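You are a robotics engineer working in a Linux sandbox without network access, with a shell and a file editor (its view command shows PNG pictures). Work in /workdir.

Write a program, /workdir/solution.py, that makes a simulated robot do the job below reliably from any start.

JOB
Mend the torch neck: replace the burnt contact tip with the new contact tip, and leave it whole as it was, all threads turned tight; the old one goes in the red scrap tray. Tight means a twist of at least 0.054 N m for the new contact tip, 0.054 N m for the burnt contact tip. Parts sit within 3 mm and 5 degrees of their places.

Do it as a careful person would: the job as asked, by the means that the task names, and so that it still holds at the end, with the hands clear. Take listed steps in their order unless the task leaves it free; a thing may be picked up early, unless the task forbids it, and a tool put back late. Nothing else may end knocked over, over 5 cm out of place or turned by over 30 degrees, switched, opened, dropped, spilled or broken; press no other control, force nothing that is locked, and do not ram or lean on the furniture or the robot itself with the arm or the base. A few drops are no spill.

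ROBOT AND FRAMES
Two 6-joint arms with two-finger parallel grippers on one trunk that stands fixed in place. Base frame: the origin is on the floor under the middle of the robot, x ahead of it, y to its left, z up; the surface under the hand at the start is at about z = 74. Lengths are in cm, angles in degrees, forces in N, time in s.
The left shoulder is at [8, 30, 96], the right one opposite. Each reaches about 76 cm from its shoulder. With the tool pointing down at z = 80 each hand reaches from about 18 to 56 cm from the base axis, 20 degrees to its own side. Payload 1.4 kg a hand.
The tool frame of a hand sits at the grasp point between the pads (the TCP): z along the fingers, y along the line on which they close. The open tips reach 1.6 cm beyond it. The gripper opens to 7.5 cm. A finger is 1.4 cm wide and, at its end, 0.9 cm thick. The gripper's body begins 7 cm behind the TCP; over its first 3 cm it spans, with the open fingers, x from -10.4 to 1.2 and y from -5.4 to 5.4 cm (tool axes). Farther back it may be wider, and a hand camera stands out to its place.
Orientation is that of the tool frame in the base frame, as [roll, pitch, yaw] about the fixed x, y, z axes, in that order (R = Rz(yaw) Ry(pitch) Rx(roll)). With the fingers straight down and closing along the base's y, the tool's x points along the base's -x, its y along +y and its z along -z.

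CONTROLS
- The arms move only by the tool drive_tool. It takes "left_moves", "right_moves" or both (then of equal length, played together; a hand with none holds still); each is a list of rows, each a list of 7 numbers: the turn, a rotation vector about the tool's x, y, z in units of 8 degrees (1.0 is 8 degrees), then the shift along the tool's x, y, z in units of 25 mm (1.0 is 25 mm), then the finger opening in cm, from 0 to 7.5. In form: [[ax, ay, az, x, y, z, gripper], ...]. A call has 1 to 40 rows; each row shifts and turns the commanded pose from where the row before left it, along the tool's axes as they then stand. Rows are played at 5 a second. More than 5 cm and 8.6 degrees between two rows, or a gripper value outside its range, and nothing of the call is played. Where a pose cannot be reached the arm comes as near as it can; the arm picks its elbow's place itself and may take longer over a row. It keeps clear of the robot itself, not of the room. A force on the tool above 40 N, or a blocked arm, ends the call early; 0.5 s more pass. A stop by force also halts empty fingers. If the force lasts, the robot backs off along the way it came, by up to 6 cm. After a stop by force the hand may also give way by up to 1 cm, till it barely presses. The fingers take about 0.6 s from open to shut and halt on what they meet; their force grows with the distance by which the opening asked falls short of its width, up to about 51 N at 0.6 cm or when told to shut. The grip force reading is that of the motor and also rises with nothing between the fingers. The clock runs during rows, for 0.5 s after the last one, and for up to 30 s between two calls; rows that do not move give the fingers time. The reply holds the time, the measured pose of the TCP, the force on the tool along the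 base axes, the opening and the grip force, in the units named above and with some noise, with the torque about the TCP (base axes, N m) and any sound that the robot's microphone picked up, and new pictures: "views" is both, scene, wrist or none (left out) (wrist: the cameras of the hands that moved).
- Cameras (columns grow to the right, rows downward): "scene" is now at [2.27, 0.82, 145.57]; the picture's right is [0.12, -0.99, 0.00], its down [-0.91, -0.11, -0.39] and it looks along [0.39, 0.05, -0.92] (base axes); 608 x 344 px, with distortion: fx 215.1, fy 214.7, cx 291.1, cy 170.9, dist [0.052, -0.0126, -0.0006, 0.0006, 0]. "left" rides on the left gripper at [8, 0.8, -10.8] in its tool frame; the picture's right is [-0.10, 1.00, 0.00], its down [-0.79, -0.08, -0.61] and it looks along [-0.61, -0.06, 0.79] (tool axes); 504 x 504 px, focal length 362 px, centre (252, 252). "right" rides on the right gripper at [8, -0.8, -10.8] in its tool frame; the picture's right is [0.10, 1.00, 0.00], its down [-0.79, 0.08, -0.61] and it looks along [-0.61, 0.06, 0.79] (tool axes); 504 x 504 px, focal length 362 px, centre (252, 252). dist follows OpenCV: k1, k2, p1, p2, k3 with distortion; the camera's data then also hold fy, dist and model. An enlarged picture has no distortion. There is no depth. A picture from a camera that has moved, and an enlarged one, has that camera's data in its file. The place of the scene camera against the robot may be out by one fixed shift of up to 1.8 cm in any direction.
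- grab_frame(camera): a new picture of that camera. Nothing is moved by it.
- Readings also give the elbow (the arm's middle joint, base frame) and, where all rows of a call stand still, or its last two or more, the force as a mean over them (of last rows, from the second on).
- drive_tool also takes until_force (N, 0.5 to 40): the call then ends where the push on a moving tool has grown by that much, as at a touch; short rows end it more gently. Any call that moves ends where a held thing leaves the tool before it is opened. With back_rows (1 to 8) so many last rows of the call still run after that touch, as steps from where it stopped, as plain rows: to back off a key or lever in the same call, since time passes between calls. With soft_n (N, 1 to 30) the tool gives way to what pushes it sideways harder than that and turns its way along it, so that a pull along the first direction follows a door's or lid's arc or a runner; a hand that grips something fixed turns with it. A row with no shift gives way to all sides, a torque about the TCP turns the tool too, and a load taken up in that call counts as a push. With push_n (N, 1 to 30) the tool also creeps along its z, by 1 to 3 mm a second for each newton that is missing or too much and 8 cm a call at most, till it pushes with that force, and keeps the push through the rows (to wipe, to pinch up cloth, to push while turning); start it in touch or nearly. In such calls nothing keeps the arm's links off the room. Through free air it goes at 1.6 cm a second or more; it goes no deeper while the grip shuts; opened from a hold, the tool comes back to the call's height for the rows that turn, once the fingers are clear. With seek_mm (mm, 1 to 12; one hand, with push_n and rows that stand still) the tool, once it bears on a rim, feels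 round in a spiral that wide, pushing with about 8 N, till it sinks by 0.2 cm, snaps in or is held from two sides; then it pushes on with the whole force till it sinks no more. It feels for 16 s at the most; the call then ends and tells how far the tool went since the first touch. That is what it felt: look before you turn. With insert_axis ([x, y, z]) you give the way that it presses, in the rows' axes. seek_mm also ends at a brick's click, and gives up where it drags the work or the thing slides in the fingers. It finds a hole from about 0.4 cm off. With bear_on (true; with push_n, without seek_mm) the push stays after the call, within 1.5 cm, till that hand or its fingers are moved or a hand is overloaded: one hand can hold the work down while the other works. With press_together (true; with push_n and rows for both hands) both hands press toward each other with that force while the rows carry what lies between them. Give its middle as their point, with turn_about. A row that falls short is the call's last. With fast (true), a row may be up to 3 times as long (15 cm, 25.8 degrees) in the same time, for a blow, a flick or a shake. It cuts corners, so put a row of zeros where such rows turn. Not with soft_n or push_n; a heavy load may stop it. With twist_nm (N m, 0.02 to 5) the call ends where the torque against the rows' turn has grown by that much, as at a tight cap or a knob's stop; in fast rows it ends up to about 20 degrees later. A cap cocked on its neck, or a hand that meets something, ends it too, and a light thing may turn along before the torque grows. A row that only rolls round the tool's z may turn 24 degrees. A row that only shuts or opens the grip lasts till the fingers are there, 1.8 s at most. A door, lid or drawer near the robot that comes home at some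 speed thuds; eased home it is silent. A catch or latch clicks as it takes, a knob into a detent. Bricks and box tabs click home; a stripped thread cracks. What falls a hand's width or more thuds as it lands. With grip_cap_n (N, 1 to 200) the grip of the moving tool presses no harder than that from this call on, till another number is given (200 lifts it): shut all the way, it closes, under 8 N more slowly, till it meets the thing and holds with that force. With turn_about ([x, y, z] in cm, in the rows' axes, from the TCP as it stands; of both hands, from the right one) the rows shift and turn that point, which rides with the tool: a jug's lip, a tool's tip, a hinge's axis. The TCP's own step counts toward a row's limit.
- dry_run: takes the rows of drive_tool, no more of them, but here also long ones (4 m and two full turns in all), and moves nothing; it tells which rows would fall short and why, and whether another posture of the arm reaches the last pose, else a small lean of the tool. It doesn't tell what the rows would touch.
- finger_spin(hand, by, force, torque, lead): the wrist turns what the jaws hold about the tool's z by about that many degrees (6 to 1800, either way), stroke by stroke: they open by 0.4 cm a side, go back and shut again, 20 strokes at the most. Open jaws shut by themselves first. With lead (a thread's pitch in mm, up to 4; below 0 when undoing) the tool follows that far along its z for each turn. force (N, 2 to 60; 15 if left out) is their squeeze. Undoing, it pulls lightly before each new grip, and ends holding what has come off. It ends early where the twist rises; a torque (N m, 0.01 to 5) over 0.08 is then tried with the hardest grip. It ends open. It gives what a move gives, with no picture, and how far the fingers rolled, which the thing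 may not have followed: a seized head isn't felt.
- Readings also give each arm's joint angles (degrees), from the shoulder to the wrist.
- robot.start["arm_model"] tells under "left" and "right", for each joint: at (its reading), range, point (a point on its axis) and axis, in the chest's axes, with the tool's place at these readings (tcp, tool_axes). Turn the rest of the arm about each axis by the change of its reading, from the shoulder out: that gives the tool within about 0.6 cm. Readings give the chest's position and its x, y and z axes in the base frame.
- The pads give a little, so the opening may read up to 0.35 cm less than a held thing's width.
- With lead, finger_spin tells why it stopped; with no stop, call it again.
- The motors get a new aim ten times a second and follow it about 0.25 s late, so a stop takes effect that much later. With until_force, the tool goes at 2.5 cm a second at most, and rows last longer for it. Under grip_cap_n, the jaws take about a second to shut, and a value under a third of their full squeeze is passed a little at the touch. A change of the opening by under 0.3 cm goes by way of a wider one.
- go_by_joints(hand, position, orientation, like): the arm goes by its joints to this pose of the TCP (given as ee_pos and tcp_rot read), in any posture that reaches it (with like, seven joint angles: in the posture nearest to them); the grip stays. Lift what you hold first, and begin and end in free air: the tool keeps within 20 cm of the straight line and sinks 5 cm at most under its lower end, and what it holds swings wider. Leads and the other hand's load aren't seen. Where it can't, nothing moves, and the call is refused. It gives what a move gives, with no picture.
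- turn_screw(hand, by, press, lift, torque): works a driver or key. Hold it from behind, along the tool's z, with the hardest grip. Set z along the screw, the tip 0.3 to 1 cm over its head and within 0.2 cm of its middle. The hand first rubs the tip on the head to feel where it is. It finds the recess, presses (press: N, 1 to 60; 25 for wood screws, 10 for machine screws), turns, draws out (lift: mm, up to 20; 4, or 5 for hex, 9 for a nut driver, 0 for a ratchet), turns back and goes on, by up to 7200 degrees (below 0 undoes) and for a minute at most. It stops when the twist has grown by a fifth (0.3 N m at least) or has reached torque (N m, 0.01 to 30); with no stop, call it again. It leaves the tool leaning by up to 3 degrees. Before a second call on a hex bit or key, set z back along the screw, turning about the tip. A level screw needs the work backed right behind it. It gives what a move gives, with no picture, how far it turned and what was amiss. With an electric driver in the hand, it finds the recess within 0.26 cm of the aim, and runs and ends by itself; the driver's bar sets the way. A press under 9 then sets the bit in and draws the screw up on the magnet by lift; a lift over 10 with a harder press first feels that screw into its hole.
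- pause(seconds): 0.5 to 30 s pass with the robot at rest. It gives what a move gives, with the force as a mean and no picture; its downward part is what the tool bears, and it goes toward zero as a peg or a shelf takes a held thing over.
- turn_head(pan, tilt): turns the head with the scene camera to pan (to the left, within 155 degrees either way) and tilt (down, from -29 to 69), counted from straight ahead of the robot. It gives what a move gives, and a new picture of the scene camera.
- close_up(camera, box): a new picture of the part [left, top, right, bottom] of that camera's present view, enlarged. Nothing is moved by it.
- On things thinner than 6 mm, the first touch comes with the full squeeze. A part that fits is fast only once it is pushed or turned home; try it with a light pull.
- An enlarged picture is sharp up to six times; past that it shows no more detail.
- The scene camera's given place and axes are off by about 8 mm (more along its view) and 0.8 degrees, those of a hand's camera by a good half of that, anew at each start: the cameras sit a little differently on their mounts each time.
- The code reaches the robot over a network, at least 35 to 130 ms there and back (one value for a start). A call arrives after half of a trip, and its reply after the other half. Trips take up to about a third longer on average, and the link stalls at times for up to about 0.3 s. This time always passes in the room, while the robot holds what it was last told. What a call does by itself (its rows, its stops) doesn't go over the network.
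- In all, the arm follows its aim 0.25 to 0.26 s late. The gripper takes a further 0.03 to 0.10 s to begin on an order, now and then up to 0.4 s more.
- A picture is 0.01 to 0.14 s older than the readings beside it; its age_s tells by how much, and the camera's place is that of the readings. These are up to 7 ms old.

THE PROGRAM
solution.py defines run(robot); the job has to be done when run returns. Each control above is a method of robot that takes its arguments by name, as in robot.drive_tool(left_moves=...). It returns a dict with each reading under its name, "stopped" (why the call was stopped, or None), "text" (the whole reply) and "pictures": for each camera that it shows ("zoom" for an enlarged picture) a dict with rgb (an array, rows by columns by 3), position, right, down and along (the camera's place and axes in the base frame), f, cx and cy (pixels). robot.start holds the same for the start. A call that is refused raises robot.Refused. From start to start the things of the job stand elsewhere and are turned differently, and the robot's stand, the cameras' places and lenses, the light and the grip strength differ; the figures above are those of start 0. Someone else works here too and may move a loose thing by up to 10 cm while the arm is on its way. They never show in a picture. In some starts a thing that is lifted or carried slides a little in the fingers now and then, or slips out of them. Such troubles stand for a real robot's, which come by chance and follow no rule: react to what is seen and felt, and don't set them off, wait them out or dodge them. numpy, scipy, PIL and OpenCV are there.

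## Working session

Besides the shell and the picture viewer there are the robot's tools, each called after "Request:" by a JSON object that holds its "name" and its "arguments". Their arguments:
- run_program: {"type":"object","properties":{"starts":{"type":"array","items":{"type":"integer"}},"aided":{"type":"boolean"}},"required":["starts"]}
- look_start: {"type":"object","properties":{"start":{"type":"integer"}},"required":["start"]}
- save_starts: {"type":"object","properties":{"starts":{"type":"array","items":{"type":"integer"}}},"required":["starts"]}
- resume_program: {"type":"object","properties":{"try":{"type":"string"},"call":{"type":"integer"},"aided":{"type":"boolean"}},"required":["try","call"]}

Start 0 reads:
t: 0.0
left_ee_pos: [39.68, 29.84, 88.94]
left_tcp_rot: [-179.2, 0.2, 179.2]
left_force: [-0.2, 0.6, -0.1]
left_moment: [-0.03, -0.01, -0.03]
left_opening: 7.49
left_grasp_force: 0.1
left_joint angles: [0.0, 26.3, 0.0, 92.8, 60.8, 89.2, -0.7]
left_elbow: [19.84, 30.04, 119.71]
right_ee_pos: [39.64, -30.5, 88.22]
right_tcp_rot: [-179.5, 0.0, -179.6]
right_force: [-0.5, 0.7, -0.2]
right_moment: [-0.04, 0.03, 0.0]
right_opening: 7.47
right_grasp_force: 0.1
right_joint angles: [-0.5, 26.8, 0.0, 93.8, 59.4, 90.5, -0.9]
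right_elbow: [19.83, -30.07, 119.64]
chest position: [-0.02, 0.0, 96.0]
chest axes: [[1.0, 0.0, 0.0], [0.0, 1.0, 0.0], [0.0, 0.0, 1.0]]
head pan, tilt: [6.8, 67.0]
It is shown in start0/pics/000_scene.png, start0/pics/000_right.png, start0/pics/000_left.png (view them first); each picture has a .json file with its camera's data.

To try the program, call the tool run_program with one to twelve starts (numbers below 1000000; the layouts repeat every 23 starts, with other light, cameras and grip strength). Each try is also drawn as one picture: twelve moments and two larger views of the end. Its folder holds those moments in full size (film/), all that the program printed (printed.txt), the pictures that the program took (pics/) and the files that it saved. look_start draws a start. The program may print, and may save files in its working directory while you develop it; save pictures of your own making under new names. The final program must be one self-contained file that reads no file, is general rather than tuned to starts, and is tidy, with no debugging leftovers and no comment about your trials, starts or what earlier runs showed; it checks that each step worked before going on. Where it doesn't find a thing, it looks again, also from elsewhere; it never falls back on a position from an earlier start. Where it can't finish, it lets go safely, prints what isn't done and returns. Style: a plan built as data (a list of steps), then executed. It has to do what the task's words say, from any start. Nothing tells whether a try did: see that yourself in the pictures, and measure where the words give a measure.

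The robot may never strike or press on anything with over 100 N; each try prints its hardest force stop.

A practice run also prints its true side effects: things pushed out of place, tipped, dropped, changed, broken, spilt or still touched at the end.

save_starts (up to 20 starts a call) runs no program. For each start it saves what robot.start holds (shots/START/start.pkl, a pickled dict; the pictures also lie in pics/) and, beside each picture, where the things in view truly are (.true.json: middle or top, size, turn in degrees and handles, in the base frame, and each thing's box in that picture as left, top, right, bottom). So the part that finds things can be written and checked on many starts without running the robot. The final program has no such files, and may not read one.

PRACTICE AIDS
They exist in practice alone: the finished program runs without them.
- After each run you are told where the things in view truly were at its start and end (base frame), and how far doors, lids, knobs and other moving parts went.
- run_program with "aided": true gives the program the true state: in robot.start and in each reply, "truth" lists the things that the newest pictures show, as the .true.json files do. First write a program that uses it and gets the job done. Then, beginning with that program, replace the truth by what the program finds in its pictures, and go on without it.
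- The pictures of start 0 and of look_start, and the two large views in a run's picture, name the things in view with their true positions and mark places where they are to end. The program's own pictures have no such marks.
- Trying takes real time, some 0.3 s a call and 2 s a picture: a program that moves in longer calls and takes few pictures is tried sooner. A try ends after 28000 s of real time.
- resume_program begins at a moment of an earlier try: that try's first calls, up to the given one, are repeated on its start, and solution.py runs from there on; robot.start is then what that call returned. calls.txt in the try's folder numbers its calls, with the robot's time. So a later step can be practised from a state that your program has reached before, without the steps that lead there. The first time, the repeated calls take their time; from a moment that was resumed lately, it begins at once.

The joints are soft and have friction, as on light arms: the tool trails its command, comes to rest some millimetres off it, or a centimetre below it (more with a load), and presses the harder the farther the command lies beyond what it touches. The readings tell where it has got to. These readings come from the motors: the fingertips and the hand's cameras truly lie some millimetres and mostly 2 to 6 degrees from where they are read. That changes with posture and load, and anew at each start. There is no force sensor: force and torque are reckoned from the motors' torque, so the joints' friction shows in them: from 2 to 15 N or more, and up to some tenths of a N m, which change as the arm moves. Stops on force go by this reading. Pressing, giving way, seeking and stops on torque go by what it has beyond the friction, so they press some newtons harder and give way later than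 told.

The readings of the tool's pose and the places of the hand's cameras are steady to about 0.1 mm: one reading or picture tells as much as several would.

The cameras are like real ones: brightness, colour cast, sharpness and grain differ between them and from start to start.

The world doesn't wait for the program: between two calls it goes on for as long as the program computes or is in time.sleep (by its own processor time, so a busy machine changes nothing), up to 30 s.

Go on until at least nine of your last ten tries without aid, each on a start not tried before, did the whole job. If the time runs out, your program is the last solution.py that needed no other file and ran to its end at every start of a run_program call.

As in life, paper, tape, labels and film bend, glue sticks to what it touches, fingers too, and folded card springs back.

```bash
cd /workdir; ls -laR . | head -50; cat start0/pics/*.json; nproc; free -g; python3 -V
```

```text
.:
total 16
drwxr-xr-x  4 agent agent 4096 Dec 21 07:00 .
drwxr-xr-x 22 root  root  4096 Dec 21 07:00 ..
drwxr-xr-x  2 agent agent 4096 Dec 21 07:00 pics
drwxr-xr-x  3 agent agent 4096 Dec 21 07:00 start0

./pics:
total 8
drwxr-xr-x 2 agent agent 4096 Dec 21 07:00 .
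drwxr-xr-x 4 agent agent 4096 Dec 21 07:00 ..

./start0:
total 12
drwxr-xr-x 3 agent agent 4096 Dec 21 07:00 .
drwxr-xr-x 4 agent agent 4096 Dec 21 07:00 ..
drwxr-xr-x 2 agent agent 4096 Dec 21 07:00 pics

./start0/pics:
total 808
drwxr-xr-x 2 agent agent   4096 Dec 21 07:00 .
drwxr-xr-x 3 agent agent   4096 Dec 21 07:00 ..
-rw-r--r-- 1 agent agent    196 Jan  1  1970 000_left.json
-rw-r--r-- 1 agent agent 269578 Jan  1  1970 000_left.png
-rw-r--r-- 1 agent agent    196 Jan  1  1970 000_right.json
-rw-r--r-- 1 agent agent 253497 Jan  1  1970 000_right.png
-rw-r--r-- 1 agent agent    271 Jan  1  1970 000_scene.json
-rw-r--r-- 1 agent agent 280251 Jan  1  1970 000_scene.png
{"position": [31.72, 30.81, 99.65], "right": [0.1112, 0.9937, -0.0133], "down": [0.785, -0.0797, 0.6144], "along": [0.6094, -0.0788, -0.7889], "f": 362.3, "cx": 252.0, "cy": 252.0, "age_s": 0.027}{"position": [31.65, -31.31, 98.98], "right": [-0.1038, 0.9946, -0.0088], "down": [0.787, 0.0876, 0.6108], "along": [0.6081, 0.0564, -0.7918], "f": 362.3, "cx": 252.0, "cy": 252.0, "age_s": 0.029}{"position": [2.27, 0.82, 145.57], "right": [0.1183, -0.993, 0.0], "down": [-0.9143, -0.1089, -0.3901], "along": [0.3874, 0.0461, -0.9208], "f": 215.1, "cx": 291.1, "cy": 170.9, "fy": 214.7, "dist": [0.052, -0.0126, -0.0006, 0.0006, 0], "model": "radial", "age_s": 0.026}2
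               total        used        free      shared  buff/cache   available
Mem:               3           0           3           0           0           3
Swap:              0           0           0
Python 3.13.15
```

View /workdir/start0/pics/000_scene.png

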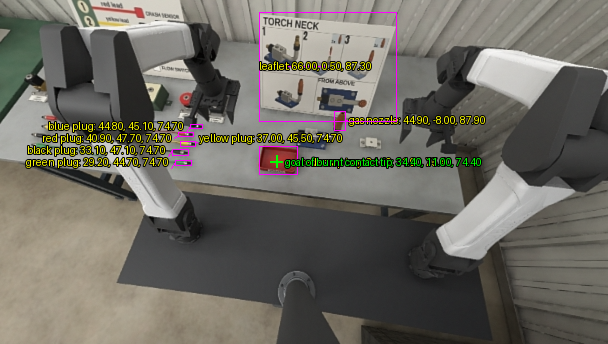

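View /workdir/start0/pics/000_right.png

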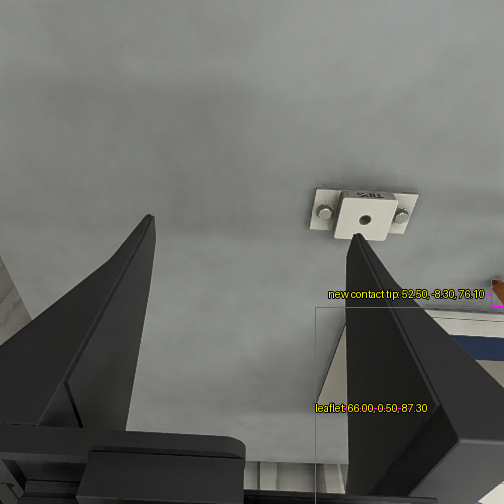

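View /workdir/start0/pics/000_left.png

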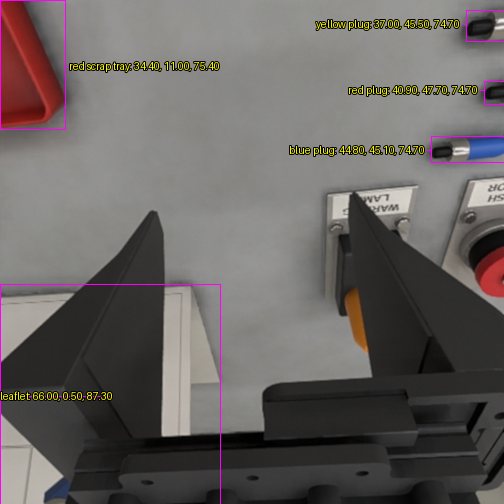

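Request:
{"name": "save_starts", "arguments": {"starts": [0,1,2,3,4,5,6,7,8,9,10,11]}}

```text
shots/0: start.pkl, pics/000_scene.true.json, pics/000_right.true.json, pics/000_left.true.json
shots/1: start.pkl, pics/000_scene.true.json, pics/000_right.true.json, pics/000_left.true.json
shots/2: start.pkl, pics/000_scene.true.json, pics/000_right.true.json, pics/000_left.true.json
shots/3: start.pkl, pics/000_scene.true.json, pics/000_right.true.json, pics/000_left.true.json
shots/4: start.pkl, pics/000_scene.true.json, pics/000_right.true.json, pics/000_left.true.json
shots/5: start.pkl, pics/000_scene.true.json, pics/000_right.true.json, pics/000_left.true.json
shots/6: start.pkl, pics/000_scene.true.json, pics/000_right.true.json, pics/000_left.true.json
shots/7: start.pkl, pics/000_scene.true.json, pics/000_right.true.json, pics/000_left.true.json
shots/8: start.pkl, pics/000_scene.true.json, pics/000_right.true.json, pics/000_left.true.json
shots/9: start.pkl, pics/000_scene.true.json, pics/000_right.true.json, pics/000_left.true.json
shots/10: start.pkl, pics/000_scene.true.json, pics/000_right.true.json, pics/000_left.true.json
shots/11: start.pkl, pics/000_scene.true.json, pics/000_right.true.json, pics/000_left.true.json
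```

Request:
{"name": "look_start", "arguments": {"start": 1}}

```text
t: 0.0
left_ee_pos: [39.51, 30.04, 88.99]
left_tcp_rot: [179.3, -0.2, 178.7]
left_force: [-0.1, 0.1, -1.2]
left_moment: [0.0, -0.01, -0.02]
left_opening: 7.51
left_grasp_force: 0.2
left_joint angles: [0.4, 26.2, 0.0, 92.8, 61.1, 90.7, -0.9]
left_elbow: [19.54, 29.96, 119.65]
right_ee_pos: [39.71, -30.0, 88.24]
right_tcp_rot: [-179.2, 0.1, -178.6]
right_force: [0.0, 0.7, -0.6]
right_moment: [0.02, 0.02, -0.02]
right_opening: 7.5
right_grasp_force: 0.0
right_joint angles: [0.5, 26.8, 0.0, 93.7, 59.4, 90.8, -0.8]
right_elbow: [19.96, -29.86, 119.61]
chest position: [0.01, -0.01, 96.0]
chest axes: [[1.0, 0.0, 0.0], [0.0, 1.0, 0.0], [0.0, 0.0, 1.0]]
head pan, tilt: [8.1, 61.3]
pictures: runs/002_start1/pics/000_scene.png, runs/002_start1/pics/000_right.png, runs/002_start1/pics/000_left.png
```

```bash
cd /workdir; ls -R shots/0; for f in shots/0/pics/*.true.json; do echo $f; cat $f; echo; done; python3 -c "
import pickle
s=pickle.load(open('shots/0/start.pkl','rb'))
for k,v in s.items():
    if k=='pictures':
        for c,p in v.items(): print(c,{a:(b if a!='rgb' else b.shape) for a,b in p.items()})
    else: print(k,repr(v))
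"
```

```text
shots/0:
pics
start.pkl

shots/0/pics:
000_left.json
000_left.png
000_left.true.json
000_right.json
000_right.png
000_right.true.json
000_scene.json
000_scene.png
000_scene.true.json
shots/0/pics/000_left.true.json
{"time_s": 0.0, "things": [{"name": "new contact tip", "centre": [52.5, -8.3, 76.1], "size": [1.2, 1.2, 4.2], "yaw": -7.0, "tilt": 0, "foot_top_z": [74.0, 78.2]}, {"name": "gas nozzle", "centre": [44.9, -8.0, 87.9], "size": [2.5, 2.5, 6.9], "yaw": -90.0, "tilt": 0, "foot_top_z": [84.4, 91.3]}, {"name": "red scrap tray", "top": [34.4, 11.0, 74.4], "size": [11.6, 7.6], "yaw": 90.0}, {"name": "yellow plug", "centre": [37.0, 45.5, 74.7], "size": [1.5, 1.5, 5.3], "yaw": 0.0, "tilt": 90, "foot_top_z": [73.9, 75.6], "box": [466, 10, 504, 41]}, {"name": "blue plug", "centre": [44.8, 45.1, 74.7], "size": [1.5, 1.5, 5.3], "yaw": 0.0, "tilt": 90, "foot_top_z": [73.9, 75.6], "box": [431, 136, 504, 162]}, {"name": "red plug", "centre": [40.9, 47.7, 74.7], "size": [1.5, 1.5, 5.3], "yaw": 0.0, "tilt": 90, "foot_top_z": [73.9, 75.6], "box": [484, 81, 504, 104]}, {"name": "green plug", "centre": [29.2, 44.7, 74.7], "size": [1.5, 1.5, 5.3], "yaw": 0.0, "tilt": 90, "foot_top_z": [73.9, 75.6]}, {"name": "black plug", "centre": [33.1, 47.1, 74.7], "size": [1.5, 1.5, 5.3], "yaw": 0.0, "tilt": 90, "foot_top_z": [73.9, 75.6]}, {"name": "red scrap tray", "centre": [34.4, 11.0, 75.4], "size": [13.0, 9.0, 2.8], "yaw": -90.0, "tilt": 0, "foot_top_z": [74.0, 76.8], "box": [0, 0, 65, 129]}, {"name": "leaflet", "centre": [66.0, 0.5, 87.3], "size": [42.0, 19.3, 26.5], "yaw": -91.0, "tilt": 0, "foot_top_z": [74.0, 100.5], "box": [0, 284, 220, 504]}]}
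shots/0/pics/000_right.true.json
{"time_s": 0.0, "things": [{"name": "new contact tip", "centre": [52.5, -8.3, 76.1], "size": [1.2, 1.2, 4.2], "yaw": -7.0, "tilt": 0, "foot_top_z": [74.0, 78.2], "box": [491, 279, 504, 306]}, {"name": "gas nozzle", "centre": [44.9, -8.0, 87.9], "size": [2.5, 2.5, 6.9], "yaw": -90.0, "tilt": 0, "foot_top_z": [84.4, 91.3]}, {"name": "red scrap tray", "top": [34.4, 11.0, 74.4], "size": [11.6, 7.6], "yaw": 90.0}, {"name": "yellow plug", "centre": [37.0, 45.5, 74.7], "size": [1.5, 1.5, 5.3], "yaw": 0.0, "tilt": 90, "foot_top_z": [73.9, 75.6]}, {"name": "blue plug", "centre": [44.8, 45.1, 74.7], "size": [1.5, 1.5, 5.3], "yaw": 0.0, "tilt": 90, "foot_top_z": [73.9, 75.6]}, {"name": "red plug", "centre": [40.9, 47.7, 74.7], "size": [1.5, 1.5, 5.3], "yaw": 0.0, "tilt": 90, "foot_top_z": [73.9, 75.6]}, {"name": "green plug", "centre": [29.2, 44.7, 74.7], "size": [1.5, 1.5, 5.3], "yaw": 0.0, "tilt": 90, "foot_top_z": [73.9, 75.6]}, {"name": "black plug", "centre": [33.1, 47.1, 74.7], "size": [1.5, 1.5, 5.3], "yaw": 0.0, "tilt": 90, "foot_top_z": [73.9, 75.6]}, {"name": "red scrap tray", "centre": [34.4, 11.0, 75.4], "size": [13.0, 9.0, 2.8], "yaw": -90.0, "tilt": 0, "foot_top_z": [74.0, 76.8]}, {"name": "leaflet", "centre": [66.0, 0.5, 87.3], "size": [42.0, 19.3, 26.5], "yaw": -91.0, "tilt": 0, "foot_top_z": [74.0, 100.5], "box": [315, 307, 504, 504]}]}
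shots/0/pics/000_scene.true.json
{"time_s": 0.0, "things": [{"name": "new contact tip", "centre": [52.5, -8.3, 76.1], "size": [1.2, 1.2, 4.2], "yaw": -7.0, "tilt": 0, "foot_top_z": [74.0, 78.2]}, {"name": "gas nozzle", "centre": [44.9, -8.0, 87.9], "size": [2.5, 2.5, 6.9], "yaw": -90.0, "tilt": 0, "foot_top_z": [84.4, 91.3], "box": [334, 111, 345, 130]}, {"name": "red scrap tray", "top": [34.4, 11.0, 74.4], "size": [11.6, 7.6], "yaw": 90.0}, {"name": "yellow plug", "centre": [37.0, 45.5, 74.7], "size": [1.5, 1.5, 5.3], "yaw": 0.0, "tilt": 90, "foot_top_z": [73.9, 75.6], "box": [180, 141, 195, 146]}, {"name": "blue plug", "centre": [44.8, 45.1, 74.7], "size": [1.5, 1.5, 5.3], "yaw": 0.0, "tilt": 90, "foot_top_z": [73.9, 75.6], "box": [190, 124, 202, 128]}, {"name": "red plug", "centre": [40.9, 47.7, 74.7], "size": [1.5, 1.5, 5.3], "yaw": 0.0, "tilt": 90, "foot_top_z": [73.9, 75.6], "box": [178, 132, 193, 136]}, {"name": "green plug", "centre": [29.2, 44.7, 74.7], "size": [1.5, 1.5, 5.3], "yaw": 0.0, "tilt": 90, "foot_top_z": [73.9, 75.6], "box": [175, 160, 191, 165]}, {"name": "black plug", "centre": [33.1, 47.1, 74.7], "size": [1.5, 1.5, 5.3], "yaw": 0.0, "tilt": 90, "foot_top_z": [73.9, 75.6], "box": [172, 149, 188, 155]}, {"name": "red scrap tray", "centre": [34.4, 11.0, 75.4], "size": [13.0, 9.0, 2.8], "yaw": -90.0, "tilt": 0, "foot_top_z": [74.0, 76.8], "box": [259, 146, 297, 174]}, {"name": "leaflet", "centre": [66.0, 0.5, 87.3], "size": [42.0, 19.3, 26.5], "yaw": -91.0, "tilt": 0, "foot_top_z": [74.0, 100.5], "box": [259, 12, 396, 121]}]}
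stopped None
text 't: 0.0\nleft_ee_pos: [39.68, 29.84, 88.94]\nleft_tcp_rot: [-179.2, 0.2, 179.2]\nleft_force: [-0.2, 0.6, -0.1]\nleft_moment: [-0.03, -0.01, -0.03]\nleft_opening: 7.49\nleft_grasp_force: 0.1\nleft_joint angles: [0.0, 26.3, 0.0, 92.8, 60.8, 89.2, -0.7]\nleft_elbow: [19.84, 30.04, 119.71]\nright_ee_pos: [39.64, -30.5, 88.22]\nright_tcp_rot: [-179.5, 0.0, -179.6]\nright_force: [-0.5, 0.7, -0.2]\nright_moment: [-0.04, 0.03, 0.0]\nright_opening: 7.47\nright_grasp_force: 0.1\nright_joint angles: [-0.5, 26.8, 0.0, 93.8, 59.4, 90.5, -0.9]\nright_elbow: [19.83, -30.07, 119.64]\nchest position: [-0.02, 0.0, 96.0]\nchest axes: [[1.0, 0.0, 0.0], [0.0, 1.0, 0.0], [0.0, 0.0, 1.0]]\nhead pan, tilt: [6.8, 67.0]'
t 0.0
left_ee_pos [39.68, 29.84, 88.94]
left_tcp_rot [-179.2, 0.2, 179.2]
left_force [-0.2, 0.6, -0.1]
left_moment [-0.03, -0.01, -0.03]
left_opening 7.49
left_grasp_force 0.1
left_joint angles [0.0, 26.3, 0.0, 92.8, 60.8, 89.2, -0.7]
left_elbow [19.84, 30.04, 119.71]
right_ee_pos [39.64, -30.5, 88.22]
right_tcp_rot [-179.5, 0.0, -179.6]
right_force [-0.5, 0.7, -0.2]
right_moment [-0.04, 0.03, 0.0]
right_opening 7.47
right_grasp_force 0.1
right_joint angles [-0.5, 26.8, 0.0, 93.8, 59.4, 90.5, -0.9]
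right_elbow [19.83, -30.07, 119.64]
chest position [-0.02, 0.0, 96.0]
chest axes [[1.0, 0.0, 0.0], [0.0, 1.0, 0.0], [0.0, 0.0, 1.0]]
head pan, tilt [6.8, 67.0]
scene {'position': array([  2.27,   0.82, 145.57]), 'right': array([ 0.1183, -0.993 ,  0.    ]), 'down': array([-0.9143, -0.1089, -0.3901]), 'along': array([ 0.3874,  0.0461, -0.9208]), 'f': 215.1, 'cx': 291.1, 'cy': 170.9, 'fy': 214.7, 'dist': array([ 0.052 , -0.0126, -0.0006,  0.0006,  0.    ]), 'model': 'radial', 'age_s': 0.026, 'rgb': (344, 608, 3)}
right {'position': array([ 31.65, -31.31,  98.98]), 'right': array([-0.1038,  0.9946, -0.0088]), 'down': array([0.787 , 0.0876, 0.6108]), 'along': array([ 0.6081,  0.0564, -0.7918]), 'f': 362.3, 'cx': 252.0, 'cy': 252.0, 'age_s': 0.029, 'rgb': (504, 504, 3)}
left {'position': array([31.72, 30.81, 99.65]), 'right': array([ 0.1112,  0.9937, -0.0133]), 'down': array([ 0.785 , -0.0797,  0.6144]), 'along': array([ 0.6094, -0.0788, -0.7889]), 'f': 362.3, 'cx': 252.0, 'cy': 252.0, 'age_s': 0.027, 'rgb': (504, 504, 3)}
arm_model {'left': {'at': [0.04, 26.28, 0.0, 92.82, 60.75, 89.24, -0.75], 'range': [[-148.0, 173.0], [-88.0, 118.0], [0.0, 0.0], [2.0, 175.0], [-88.0, 88.0], [2.0, 178.0], [-118.0, 118.0]], 'point': [[6.0, 30.0, -4.09], [8.0, 30.0, 0.0], [8.0, 30.0, 0.0], [19.69, 29.99, 23.67], [44.02, 29.97, 16.99], [47.98, 29.97, 9.6], [44.04, 29.92, 6.07]], 'axis': [[0.0, 0.0, -1.0], [0.0007, 1.0, 0.0], [0.0, 0.0, 0.0], [0.0007, 1.0, 0.0], [0.0007, 1.0, 0.0], [1.0, -0.0007, 0.0025], [-0.0025, 0.0133, 0.9999]], 'slides': [False, False, False, False, False, False, False], 'tcp': [39.68, 29.81, -7.05], 'tool_axes': [[-0.9999, 0.0138, -0.0027], [0.0138, 0.9998, -0.0133], [0.0025, -0.0133, -0.9999]]}, 'right': {'at': [-0.5, 26.81, 0.0, 93.8, 59.38, 90.47, -0.86], 'range': [[-148.0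, 173.0], [-88.0, 118.0], [0.0, 0.0], [2.0, 175.0], [-88.0, 88.0], [2.0, 178.0], [-118.0, 118.0]], 'point': [[6.0, -30.0, -4.09], [8.0, -30.01, 0.0], [8.0, -30.01, 0.0], [19.9, -30.12, 23.56], [44.05, -30.33, 16.25], [48.0, -30.36, 8.85], [44.05, -30.36, 5.32]], 'axis': [[0.0, 0.0, 1.0], [0.0087, 1.0, 0.0], [0.0, 0.0, 0.0], [0.0087, 1.0, 0.0], [0.0087, 1.0, 0.0], [-1.0, 0.0087, -0.0003], [0.0002, -0.0082, -1.0]], 'slides': [False, False, False, False, False, False, False], 'tcp': [39.65, -30.49, -7.78], 'tool_axes': [[-1.0, -0.0064, -0.0001], [-0.0064, 0.9999, -0.0082], [0.0002, -0.0082, -1.0]]}}
```

View /workdir/runs/002_start1/pics/000_scene.png

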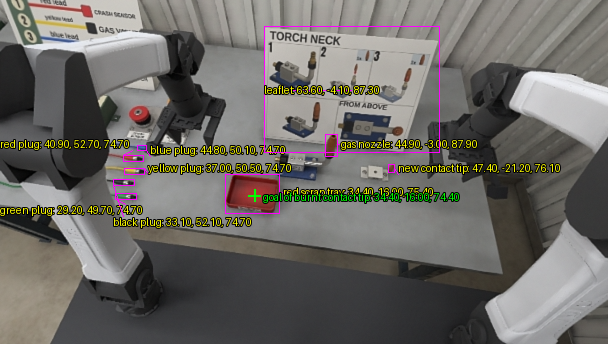

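Request:
{"name": "save_starts", "arguments": {"starts": [12,13,14,15,16,17,18,19,20,21,22]}}

```text
shots/12: start.pkl, pics/000_scene.true.json, pics/000_right.true.json, pics/000_left.true.json
shots/13: start.pkl, pics/000_scene.true.json, pics/000_right.true.json, pics/000_left.true.json
shots/14: start.pkl, pics/000_scene.true.json, pics/000_right.true.json, pics/000_left.true.json
shots/15: start.pkl, pics/000_scene.true.json, pics/000_right.true.json, pics/000_left.true.json
shots/16: start.pkl, pics/000_scene.true.json, pics/000_right.true.json, pics/000_left.true.json
shots/17: start.pkl, pics/000_scene.true.json, pics/000_right.true.json, pics/000_left.true.json
shots/18: start.pkl, pics/000_scene.true.json, pics/000_right.true.json, pics/000_left.true.json
shots/19: start.pkl, pics/000_scene.true.json, pics/000_right.true.json, pics/000_left.true.json
shots/20: start.pkl, pics/000_scene.true.json, pics/000_right.true.json, pics/000_left.true.json
shots/21: start.pkl, pics/000_scene.true.json, pics/000_right.true.json, pics/000_left.true.json
shots/22: start.pkl, pics/000_scene.true.json, pics/000_right.true.json, pics/000_left.true.json
```

```bash
cd /workdir; cat > solution.py <<'E'
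def run(robot):
    r = robot.close_up(camera="scene", box=[250, 5, 405, 125])
    print(r["text"])
    print({k: v for k, v in r["pictures"]["zoom"].items() if k != "rgb"}, r["pictures"]["zoom"]["rgb"].shape)
    robot.close_up(camera="scene", box=[255, 20, 335, 75])
    robot.close_up(camera="scene", box=[320, 20, 400, 75])
    robot.close_up(camera="scene", box=[255, 65, 335, 120])
    robot.close_up(camera="scene", box=[315, 65, 395, 120])
    robot.close_up(camera="scene", box=[290, 100, 390, 160])
    robot.close_up(camera="scene", box=[250, 100, 400, 180])
E
python3 - <<'E'
import json,pickle
for s in range(23):
    try: t=json.load(open(f'shots/{s}/pics/000_scene.true.json'))
    except: continue
    p=pickle.load(open(f'shots/{s}/start.pkl','rb'))
    print(s,p['head pan, tilt'],p['left_ee_pos'],p['right_ee_pos'])
    for x in t['things']:
        if 'plug' in x['name'] or 'top' in x: continue
        print('    ',x['name'],x['centre'],x['size'],x['yaw'],x['tilt'],x.get('box'))
E
```

```text
0 [6.8, 67.0] [39.68, 29.84, 88.94] [39.64, -30.5, 88.22]
     new contact tip [52.5, -8.3, 76.1] [1.2, 1.2, 4.2] -7.0 0 None
     gas nozzle [44.9, -8.0, 87.9] [2.5, 2.5, 6.9] -90.0 0 [334, 111, 345, 130]
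     red scrap tray [34.4, 11.0, 75.4] [13.0, 9.0, 2.8] -90.0 0 [259, 146, 297, 174]
     leaflet [66.0, 0.5, 87.3] [42.0, 19.3, 26.5] -91.0 0 [259, 12, 396, 121]
1 [8.1, 61.3] [39.51, 30.04, 88.99] [39.71, -30.0, 88.24]
     new contact tip [47.4, -21.2, 76.1] [1.2, 1.2, 4.2] -42.0 0 [388, 164, 394, 172]
     gas nozzle [44.9, -3.0, 87.9] [2.5, 2.5, 6.9] -90.0 0 [325, 134, 337, 156]
     red scrap tray [34.4, 16.0, 75.4] [13.0, 9.0, 2.8] -90.0 0 [225, 174, 279, 213]
     leaflet [63.6, -4.1, 87.3] [42.0, 19.3, 26.5] -89.0 0 [264, 26, 439, 152]
2 [-2.5, 50.1] [39.74, 30.23, 88.42] [39.7, -30.03, 88.24]
     new contact tip [42.5, 1.4, 76.1] [1.2, 1.2, 4.2] 45.0 0 [274, 221, 278, 229]
     gas nozzle [44.9, 7.0, 87.9] [2.5, 2.5, 6.9] -90.0 0 [249, 189, 259, 209]
     red scrap tray [34.4, 26.0, 75.4] [13.0, 9.0, 2.8] -90.0 0 [162, 239, 217, 275]
     leaflet [71.8, 17.6, 87.3] [42.0, 19.3, 26.5] -71.0 0 [143, 80, 294, 196]
3 [12.2, 52.4] [39.63, 30.41, 88.28] [39.68, -30.21, 88.25]
     gas nozzle [44.9, 7.0, 87.9] [2.5, 2.5, 6.9] -90.0 0 [294, 175, 302, 191]
     red scrap tray [36.6, 4.9, 75.4] [13.0, 9.0, 2.8] -131.0 0 [278, 203, 320, 246]
4 [22.1, 63.3] [39.67, 29.87, 88.28] [39.83, -30.06, 88.29]
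     new contact tip [51.0, 7.6, 76.1] [1.2, 1.2, 4.2] 132.0 0 [333, 136, 337, 143]
     gas nozzle [48.0, 1.3, 87.9] [2.5, 2.5, 6.9] -45.0 0 [352, 123, 364, 141]
     leaflet [62.7, 32.5, 87.3] [42.0, 19.3, 26.5] -35.0 0 [225, 8, 341, 141]
     red scrap tray [48.2, -10.9, 75.4] [13.0, 9.0, 2.8] -97.0 0 [361, 144, 407, 181]
5 [6.7, 53.1] [39.75, 29.92, 88.27] [39.6, -30.38, 88.23]
     gas nozzle [44.9, -3.0, 87.9] [2.5, 2.5, 6.9] -90.0 0 [306, 178, 314, 194]
     red scrap tray [34.4, 16.0, 75.4] [13.0, 9.0, 2.8] -90.0 0 [234, 208, 274, 237]
     leaflet [74.5, -5.0, 87.3] [42.0, 19.3, 26.5] -79.0 0 [268, 94, 373, 168]
6 [-0.1, 56.6] [39.08, 30.0, 89.03] [39.7, -30.54, 88.25]
     new contact tip [49.4, -21.4, 76.1] [1.2, 1.2, 4.2] 2.0 0 [354, 165, 359, 173]
     gas nozzle [44.9, -13.0, 87.9] [2.5, 2.5, 6.9] -90.0 0 [331, 150, 342, 170]
     red scrap tray [34.4, 6.0, 75.4] [13.0, 9.0, 2.8] -90.0 0 [248, 198, 294, 230]
     leaflet [74.3, -3.8, 87.3] [42.0, 19.3, 26.5] -74.0 0 [228, 33, 361, 151]
7 [34.1, 68.8] [39.74, 30.24, 88.29] [39.82, -30.03, 88.26]
     new contact tip [50.1, -2.1, 76.1] [1.2, 1.2, 4.2] -72.0 0 [389, 141, 396, 149]
     gas nozzle [39.9, -3.0, 87.9] [2.5, 2.5, 6.9] -90.0 0 [386, 145, 404, 163]
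     red scrap tray [29.4, 16.0, 75.4] [13.0, 9.0, 2.8] -90.0 0 [286, 143, 335, 186]
     leaflet [63.2, -3.0, 87.3] [42.0, 19.3, 26.5] -89.0 0 [343, 9, 563, 173]
8 [1.2, 68.8] [39.8, 29.85, 88.27] [39.72, -30.53, 88.31]
     new contact tip [38.5, -1.2, 76.1] [1.2, 1.2, 4.2] 35.0 0 [292, 143, 296, 151]
     gas nozzle [39.9, 2.0, 87.9] [2.5, 2.5, 6.9] -90.0 0 [279, 113, 288, 132]
     red scrap tray [29.4, 21.0, 75.4] [13.0, 9.0, 2.8] -90.0 0 [196, 157, 244, 189]
     leaflet [67.0, 3.0, 87.3] [42.0, 19.3, 26.5] -71.0 0 [197, -7, 349, 115]
9 [18.3, 54.1] [39.62, 30.01, 88.23] [39.7, -30.43, 88.25]
     new contact tip [43.5, -4.9, 76.1] [1.2, 1.2, 4.2] 59.0 0 [349, 201, 354, 208]
     gas nozzle [44.9, -3.0, 87.9] [2.5, 2.5, 6.9] -90.0 0 [348, 174, 360, 191]
     red scrap tray [34.4, 16.0, 75.4] [13.0, 9.0, 2.8] -90.0 0 [266, 195, 309, 229]
     leaflet [73.2, -12.7, 87.3] [42.0, 19.3, 26.5] -96.0 0 [326, 75, 480, 186]
10 [16.7, 54.6] [39.76, 29.62, 88.3] [39.73, -30.04, 88.31]
     new contact tip [40.4, -13.8, 76.1] [1.2, 1.2, 4.2] -81.0 0 [363, 214, 369, 220]
     gas nozzle [43.8, -12.7, 87.9] [2.5, 2.5, 6.9] -135.0 0 [366, 182, 379, 199]
     leaflet [61.4, -24.8, 87.3] [42.0, 19.3, 26.5] -119.0 0 [340, 86, 512, 233]
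     red scrap tray [49.8, 8.2, 75.4] [13.0, 9.0, 2.8] -135.0 0 [290, 162, 327, 199]
11 [53.1, 63.7] [39.72, 29.7, 88.31] [39.69, -29.69, 88.28]
     new contact tip [29.6, -0.5, 76.1] [1.2, 1.2, 4.2] -91.0 0 [384, 239, 392, 245]
     gas nozzle [34.9, 7.0, 87.9] [2.5, 2.5, 6.9] -90.0 0 [388, 191, 407, 206]
     red scrap tray [24.4, 26.0, 75.4] [13.0, 9.0, 2.8] -90.0 0 [293, 162, 338, 207]
     leaflet [65.6, 14.1, 87.3] [42.0, 19.3, 26.5] -92.0 0 [365, 36, 583, 210]
12 [-6.3, 62.9] [39.81, 30.03, 88.4] [39.71, -30.54, 88.27]
     new contact tip [27.2, 3.1, 76.1] [1.2, 1.2, 4.2] -80.0 0 [264, 200, 269, 207]
     gas nozzle [39.9, -3.0, 87.9] [2.5, 2.5, 6.9] -90.0 0 [277, 128, 287, 150]
     red scrap tray [30.1, -12.9, 75.4] [13.0, 9.0, 2.8] 166.0 0 [304, 164, 339, 213]
     leaflet [65.5, -4.0, 87.3] [42.0, 19.3, 26.5] -69.0 0 [188, -6, 346, 144]
13 [-5.1, 60.9] [39.61, 30.01, 88.26] [39.65, -30.46, 88.22]
     new contact tip [34.3, -21.8, 76.1] [1.2, 1.2, 4.2] -3.0 0 [340, 183, 345, 189]
     gas nozzle [39.9, -8.0, 87.9] [2.5, 2.5, 6.9] -90.0 0 [301, 152, 309, 168]
     red scrap tray [29.4, 11.0, 75.4] [13.0, 9.0, 2.8] -90.0 0 [233, 193, 273, 222]
     leaflet [73.9, -1.3, 87.3] [42.0, 19.3, 26.5] -97.0 0 [218, 47, 335, 130]
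14 [31.3, 59.3] [39.74, 30.02, 88.36] [39.66, -30.42, 88.24]
     new contact tip [38.1, -5.4, 76.1] [1.2, 1.2, 4.2] -173.0 0 [378, 214, 385, 222]
     gas nozzle [39.9, 2.0, 87.9] [2.5, 2.5, 6.9] -90.0 0 [363, 172, 378, 192]
     red scrap tray [30.6, 4.4, 75.4] [13.0, 9.0, 2.8] 96.0 0 [312, 200, 365, 247]
     leaflet [65.9, -5.8, 87.3] [42.0, 19.3, 26.5] -92.0 0 [343, 50, 559, 210]
15 [-2.3, 55.0] [39.76, 30.05, 88.28] [39.21, -30.51, 88.29]
     new contact tip [43.5, -17.8, 76.1] [1.2, 1.2, 4.2] -87.0 0 [341, 199, 346, 206]
     gas nozzle [44.9, -13.0, 87.9] [2.5, 2.5, 6.9] -90.0 0 [328, 172, 338, 190]
     red scrap tray [34.4, 6.0, 75.4] [13.0, 9.0, 2.8] -90.0 0 [252, 216, 294, 247]
     leaflet [64.1, -1.1, 87.3] [42.0, 19.3, 26.5] -94.0 0 [226, 95, 358, 180]
16 [2.8, 61.7] [39.79, 30.33, 88.23] [39.69, -30.56, 88.32]
     new contact tip [37.4, -17.4, 76.1] [1.2, 1.2, 4.2] -164.0 0 [360, 186, 366, 193]
     gas nozzle [36.7, -12.7, 87.9] [2.5, 2.5, 6.9] -135.0 0 [348, 164, 361, 183]
     leaflet [54.5, -41.0, 87.3] [42.0, 19.3, 26.5] -129.0 0 [360, 40, 534, 208]
     red scrap tray [42.7, 8.2, 75.4] [13.0, 9.0, 2.8] -135.0 0 [257, 151, 304, 195]
17 [27.3, 53.7] [39.67, 29.83, 88.3] [39.73, -29.69, 88.25]
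     new contact tip [44.8, 2.1, 76.1] [1.2, 1.2, 4.2] 45.0 0 [355, 215, 360, 221]
     gas nozzle [39.9, 7.0, 87.9] [2.5, 2.5, 6.9] -90.0 0 [340, 199, 351, 215]
     red scrap tray [29.4, 26.0, 75.4] [13.0, 9.0, 2.8] -90.0 0 [252, 206, 297, 246]
     leaflet [63.3, -6.3, 87.3] [42.0, 19.3, 26.5] -76.0 0 [335, 116, 508, 227]
18 [-7.3, 64.2] [39.76, 30.53, 88.26] [39.79, -30.28, 88.27]
     new contact tip [43.0, -13.3, 76.1] [1.2, 1.2, 4.2] -112.0 0 None
     gas nozzle [44.9, 2.0, 87.9] [2.5, 2.5, 6.9] -90.0 0 [262, 130, 271, 147]
     red scrap tray [34.4, 21.0, 75.4] [13.0, 9.0, 2.8] -90.0 0 [198, 174, 238, 203]
     leaflet [68.6, 2.4, 87.3] [42.0, 19.3, 26.5] -98.0 0 [192, 43, 319, 130]
19 [25.7, 50.4] [39.72, 30.2, 88.23] [39.77, -29.67, 88.27]
     new contact tip [45.5, 3.6, 76.1] [1.2, 1.2, 4.2] -174.0 0 [335, 215, 339, 222]
     gas nozzle [39.9, 7.0, 87.9] [2.5, 2.5, 6.9] -90.0 0 [322, 203, 331, 220]
     red scrap tray [29.4, 26.0, 75.4] [13.0, 9.0, 2.8] -90.0 0 [240, 213, 283, 251]
     leaflet [61.8, 7.5, 87.3] [42.0, 19.3, 26.5] -82.0 0 [285, 117, 420, 219]
20 [16.0, 68.8] [39.83, 30.06, 88.27] [39.69, -30.58, 88.25]
     new contact tip [56.1, -24.9, 76.1] [1.2, 1.2, 4.2] 20.0 0 [428, 99, 437, 109]
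     gas nozzle [44.9, -13.0, 87.9] [2.5, 2.5, 6.9] -90.0 0 [391, 92, 409, 116]
     red scrap tray [34.4, 6.0, 75.4] [13.0, 9.0, 2.8] -90.0 0 [284, 126, 336, 167]
     leaflet [67.1, -0.2, 87.3] [42.0, 19.3, 26.5] -100.0 0 [281, -8, 475, 110]
21 [21.7, 66.3] [39.68, 30.2, 88.34] [39.68, -30.01, 88.26]
     new contact tip [41.5, -17.8, 76.1] [1.2, 1.2, 4.2] 79.0 0 [389, 172, 396, 179]
     gas nozzle [43.8, -12.7, 87.9] [2.5, 2.5, 6.9] -135.0 0 [384, 138, 401, 156]
     red scrap tray [49.8, 8.2, 75.4] [13.0, 9.0, 2.8] -135.0 0 [306, 112, 344, 151]
     leaflet [73.0, -27.6, 87.3] [42.0, 19.3, 26.5] -135.0 0 [383, -3, 566, 171]
22 [-0.1, 62.2] [39.81, 29.49, 88.32] [39.73, -30.03, 88.27]
     new contact tip [29.3, -5.8, 76.1] [1.2, 1.2, 4.2] -14.0 0 [313, 206, 318, 213]
     gas nozzle [39.9, -3.0, 87.9] [2.5, 2.5, 6.9] -90.0 0 [301, 142, 312, 164]
     red scrap tray [48.7, -6.0, 75.4] [13.0, 9.0, 2.8] -165.0 0 [294, 127, 334, 172]
     leaflet [72.4, -4.1, 87.3] [42.0, 19.3, 26.5] -94.0 0 [232, 0, 392, 118]
```

Request:
{"name": "run_program", "arguments": {"starts": [0], "aided": true}}

```text
start 0: the program ran to its end; ended at 1 s after 7 calls; force stops 0; side effects: none; picture: runs/004_start0/film.png
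truly, at the start (base frame, cm): new contact tip middle [52.5, -8.3, 76.1], turned -7.0 degrees; gas nozzle middle [44.9, -8.0, 87.9], turned -90.0 degrees; red scrap tray top [34.4, 11.0, 74.4], turned 90.0 degrees; yellow plug middle [37.0, 45.5, 74.7], turned 0.0 degrees; blue plug middle [44.8, 45.1, 74.7], turned 0.0 degrees; red plug middle [40.9, 47.7, 74.7], turned 0.0 degrees; green plug middle [29.2, 44.7, 74.7], turned 0.0 degrees; black plug middle [33.1, 47.1, 74.7], turned 0.0 degrees; red scrap tray middle [34.4, 11.0, 75.4], turned -90.0 degrees; leaflet middle [66.0, 0.5, 87.3], turned -91.0 degrees
truly, at the end (base frame, cm): new contact tip middle [52.5, -8.3, 76.1], turned -7.0 degrees; gas nozzle middle [44.9, -8.0, 87.9], turned -90.0 degrees; burnt contact tip middle [44.9, -8.0, 88.9], turned -90.0 degrees; red scrap tray top [34.4, 11.0, 74.4], turned 90.0 degrees; yellow plug middle [37.0, 45.5, 74.7], turned 0.0 degrees; blue plug middle [44.8, 45.1, 74.7], turned 0.0 degrees; red plug middle [40.9, 47.7, 74.7], turned 0.0 degrees; green plug middle [29.2, 44.7, 74.7], turned 0.0 degrees; black plug middle [33.1, 47.1, 74.7], turned 0.0 degrees; red scrap tray middle [34.4, 11.0, 75.4], turned -90.0 degrees; leaflet middle [66.0, 0.5, 87.3], turned -91.0 degrees
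2.97 times; it has an f, cx and cy of its own
{'position': array([  2.27,   0.82, 145.57]), 'right': array([ 0.1183, -0.993 ,  0.    ]), 'down': array([-0.9143, -0.1089, -0.3901]), 'along': array([ 0.3874,  0.0461, -0.9208]), 'f': 637.9, 'cx': 198.4, 'cy': 479.6, 'age_s': 0.033} (346, 608, 3)
```

```bash
cd /workdir; ls -R runs/004_start0; cat runs/004_start0/calls.txt; cat runs/004_start0/printed.txt
```

```text
runs/004_start0:
calls.txt
film
film.png
pics
printed.txt
solution.py

runs/004_start0/film:
00_0s.png
01_0s.png
02_0s.png
03_0s.png
04_0s.png
05_0s.png
06_1s.png
07_1s.png
08_1s.png
09_1s.png
10_1s.png
11_1s.png

runs/004_start0/pics:
000_left.json
000_left.png
000_right.json
000_right.png
000_scene.json
000_scene.png
001_zoom.json
001_zoom.png
002_zoom.json
002_zoom.png
003_zoom.json
003_zoom.png
004_zoom.json
004_zoom.png
005_zoom.json
005_zoom.png
006_zoom.json
006_zoom.png
007_zoom.json
007_zoom.png
1 0.1 s close_up
2 0.3 s close_up
3 0.4 s close_up
4 0.5 s close_up
5 0.7 s close_up
6 0.8 s close_up
7 0.9 s close_up
2.97 times; it has an f, cx and cy of its own
{'position': array([  2.27,   0.82, 145.57]), 'right': array([ 0.1183, -0.993 ,  0.    ]), 'down': array([-0.9143, -0.1089, -0.3901]), 'along': array([ 0.3874,  0.0461, -0.9208]), 'f': 637.9, 'cx': 198.4, 'cy': 479.6, 'age_s': 0.033} (346, 608, 3)
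```

View /workdir/runs/004_start0/film.png

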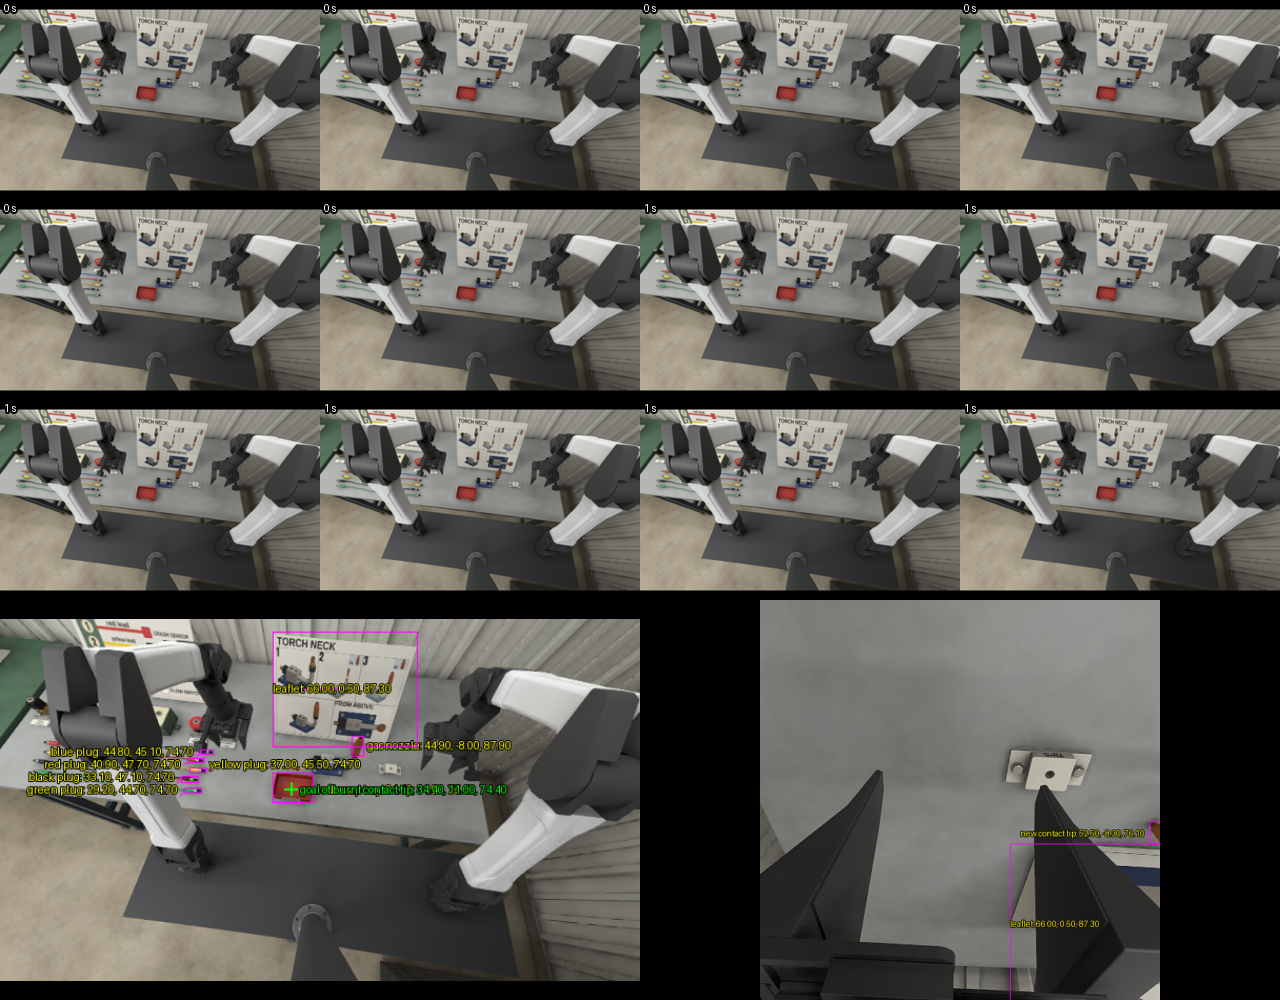

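```bash
cd /workdir; mkdir -p tools tmp; cat > tools/mont.py <<'E'
import sys
from PIL import Image, ImageDraw
def mont(files, out, cols=2, scale=1.0, label=True):
    ims=[Image.open(f).convert('RGB') if isinstance(f,str) else Image.fromarray(f) for f in files]
    ims=[i.resize((int(i.width*scale),int(i.height*scale)),Image.LANCZOS) for i in ims]
    w=max(i.width for i in ims); h=max(i.height for i in ims)
    rows=(len(ims)+cols-1)//cols
    M=Image.new('RGB',(w*cols,h*rows))
    for k,i in enumerate(ims):
        if label:
            ImageDraw.Draw(i).text((3,3),'/'.join(files[k].split('/')[-3::2]) if isinstance(files[k],str) else str(k),fill=(0,255,255))
        M.paste(i,((k%cols)*w,(k//cols)*h))
    M.save(out)
if __name__=='__main__':
    mont(sys.argv[4:],sys.argv[1],int(sys.argv[2]),float(sys.argv[3]))
E
python3 tools/mont.py tmp/m.png 2 1.2 runs/004_start0/pics/00[2-7]_zoom.png
```

```text
(no output)
```

View /workdir/tmp/m.png

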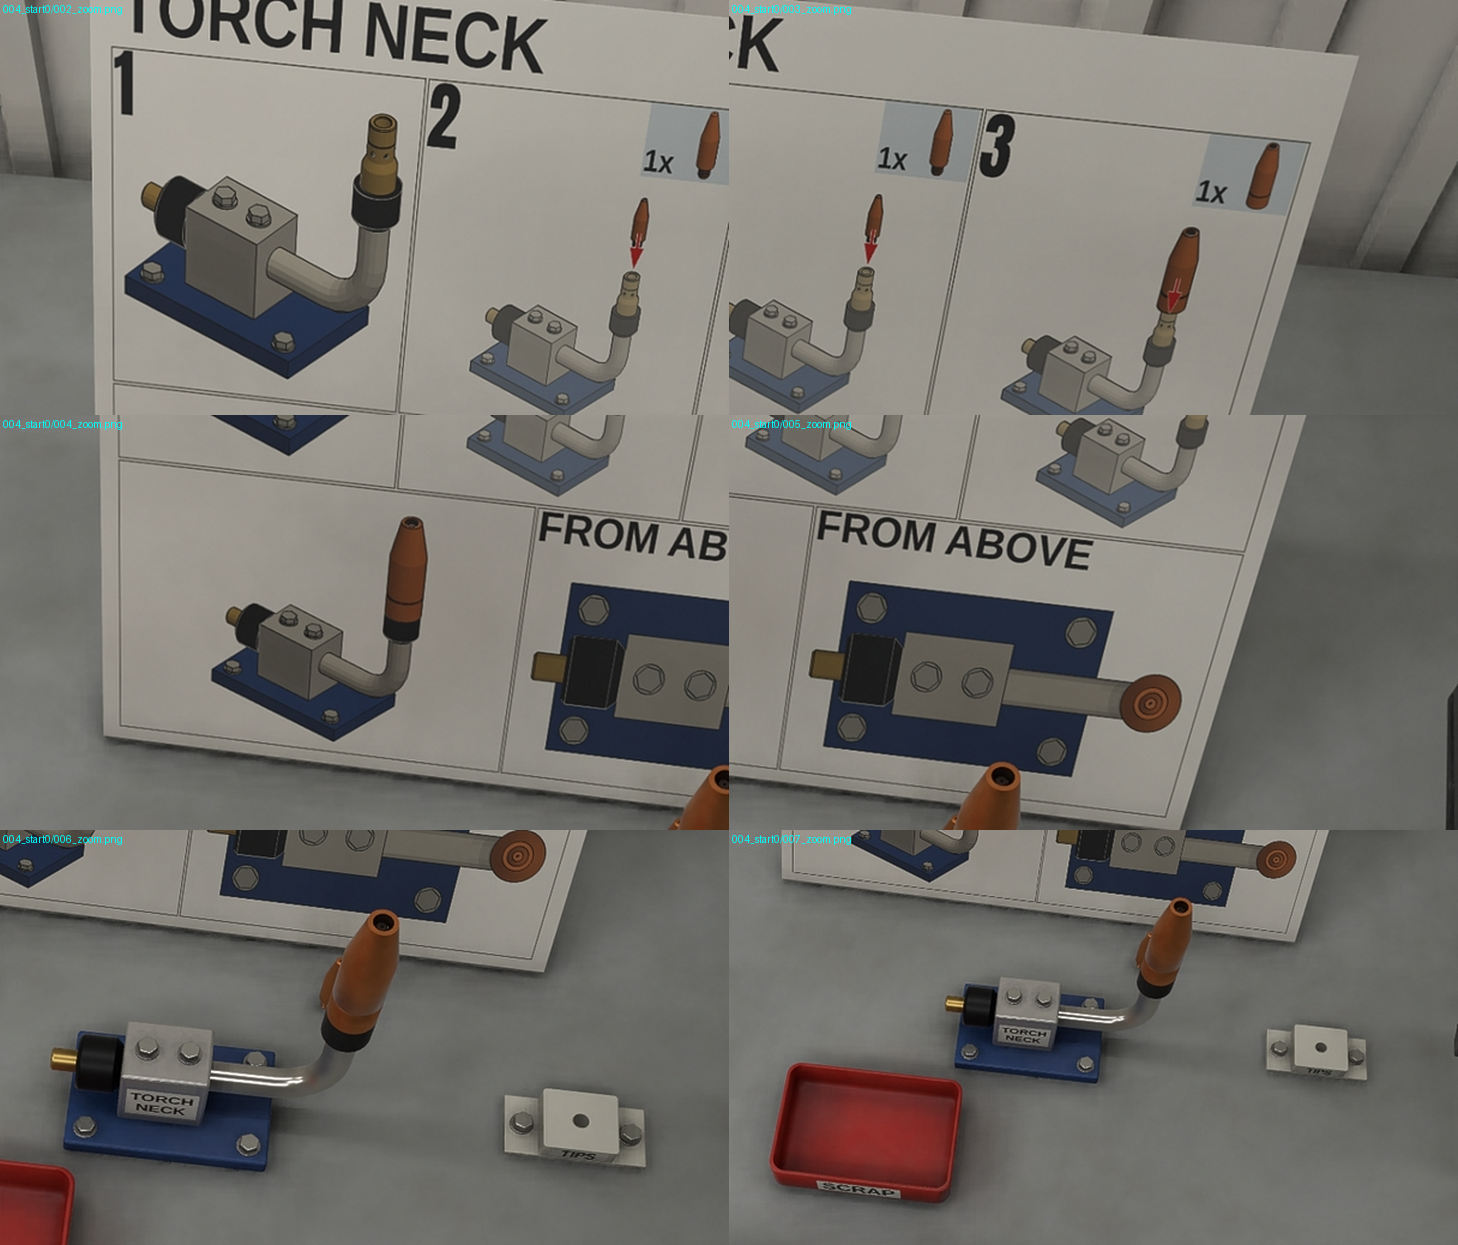

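```bash
cd /workdir; cat > solution.py <<'E'
import numpy as np
def proj(p, P):
    d=np.array(P)-p["position"]
    x,y,z=d@p["right"],d@p["down"],d@p["along"]
    x/=z;y/=z
    k=p.get("dist",[0]*5); r2=x*x+y*y
    s=1+k[0]*r2+k[1]*r2*r2
    return p["cx"]+p["f"]*x*s, p["cy"]+p["f"]*y*s
def run(robot):
    p=robot.start["pictures"]["scene"]
    print(robot.start["truth"])
    for name in ("new contact tip","gas nozzle"):
        for t in robot.start["truth"]:
            if t["name"]==name and "centre" in t:
                u,v=proj(p,t["centre"])
                r=robot.close_up(camera="scene", box=[int(u-25),int(v-14),int(u+25),int(v+14)])
                print(r["text"])
    r=robot.close_up(camera="scene", box=[int(u-110),int(v-35),int(u+90),int(v+78)])
E
```

```text
(no output)
```

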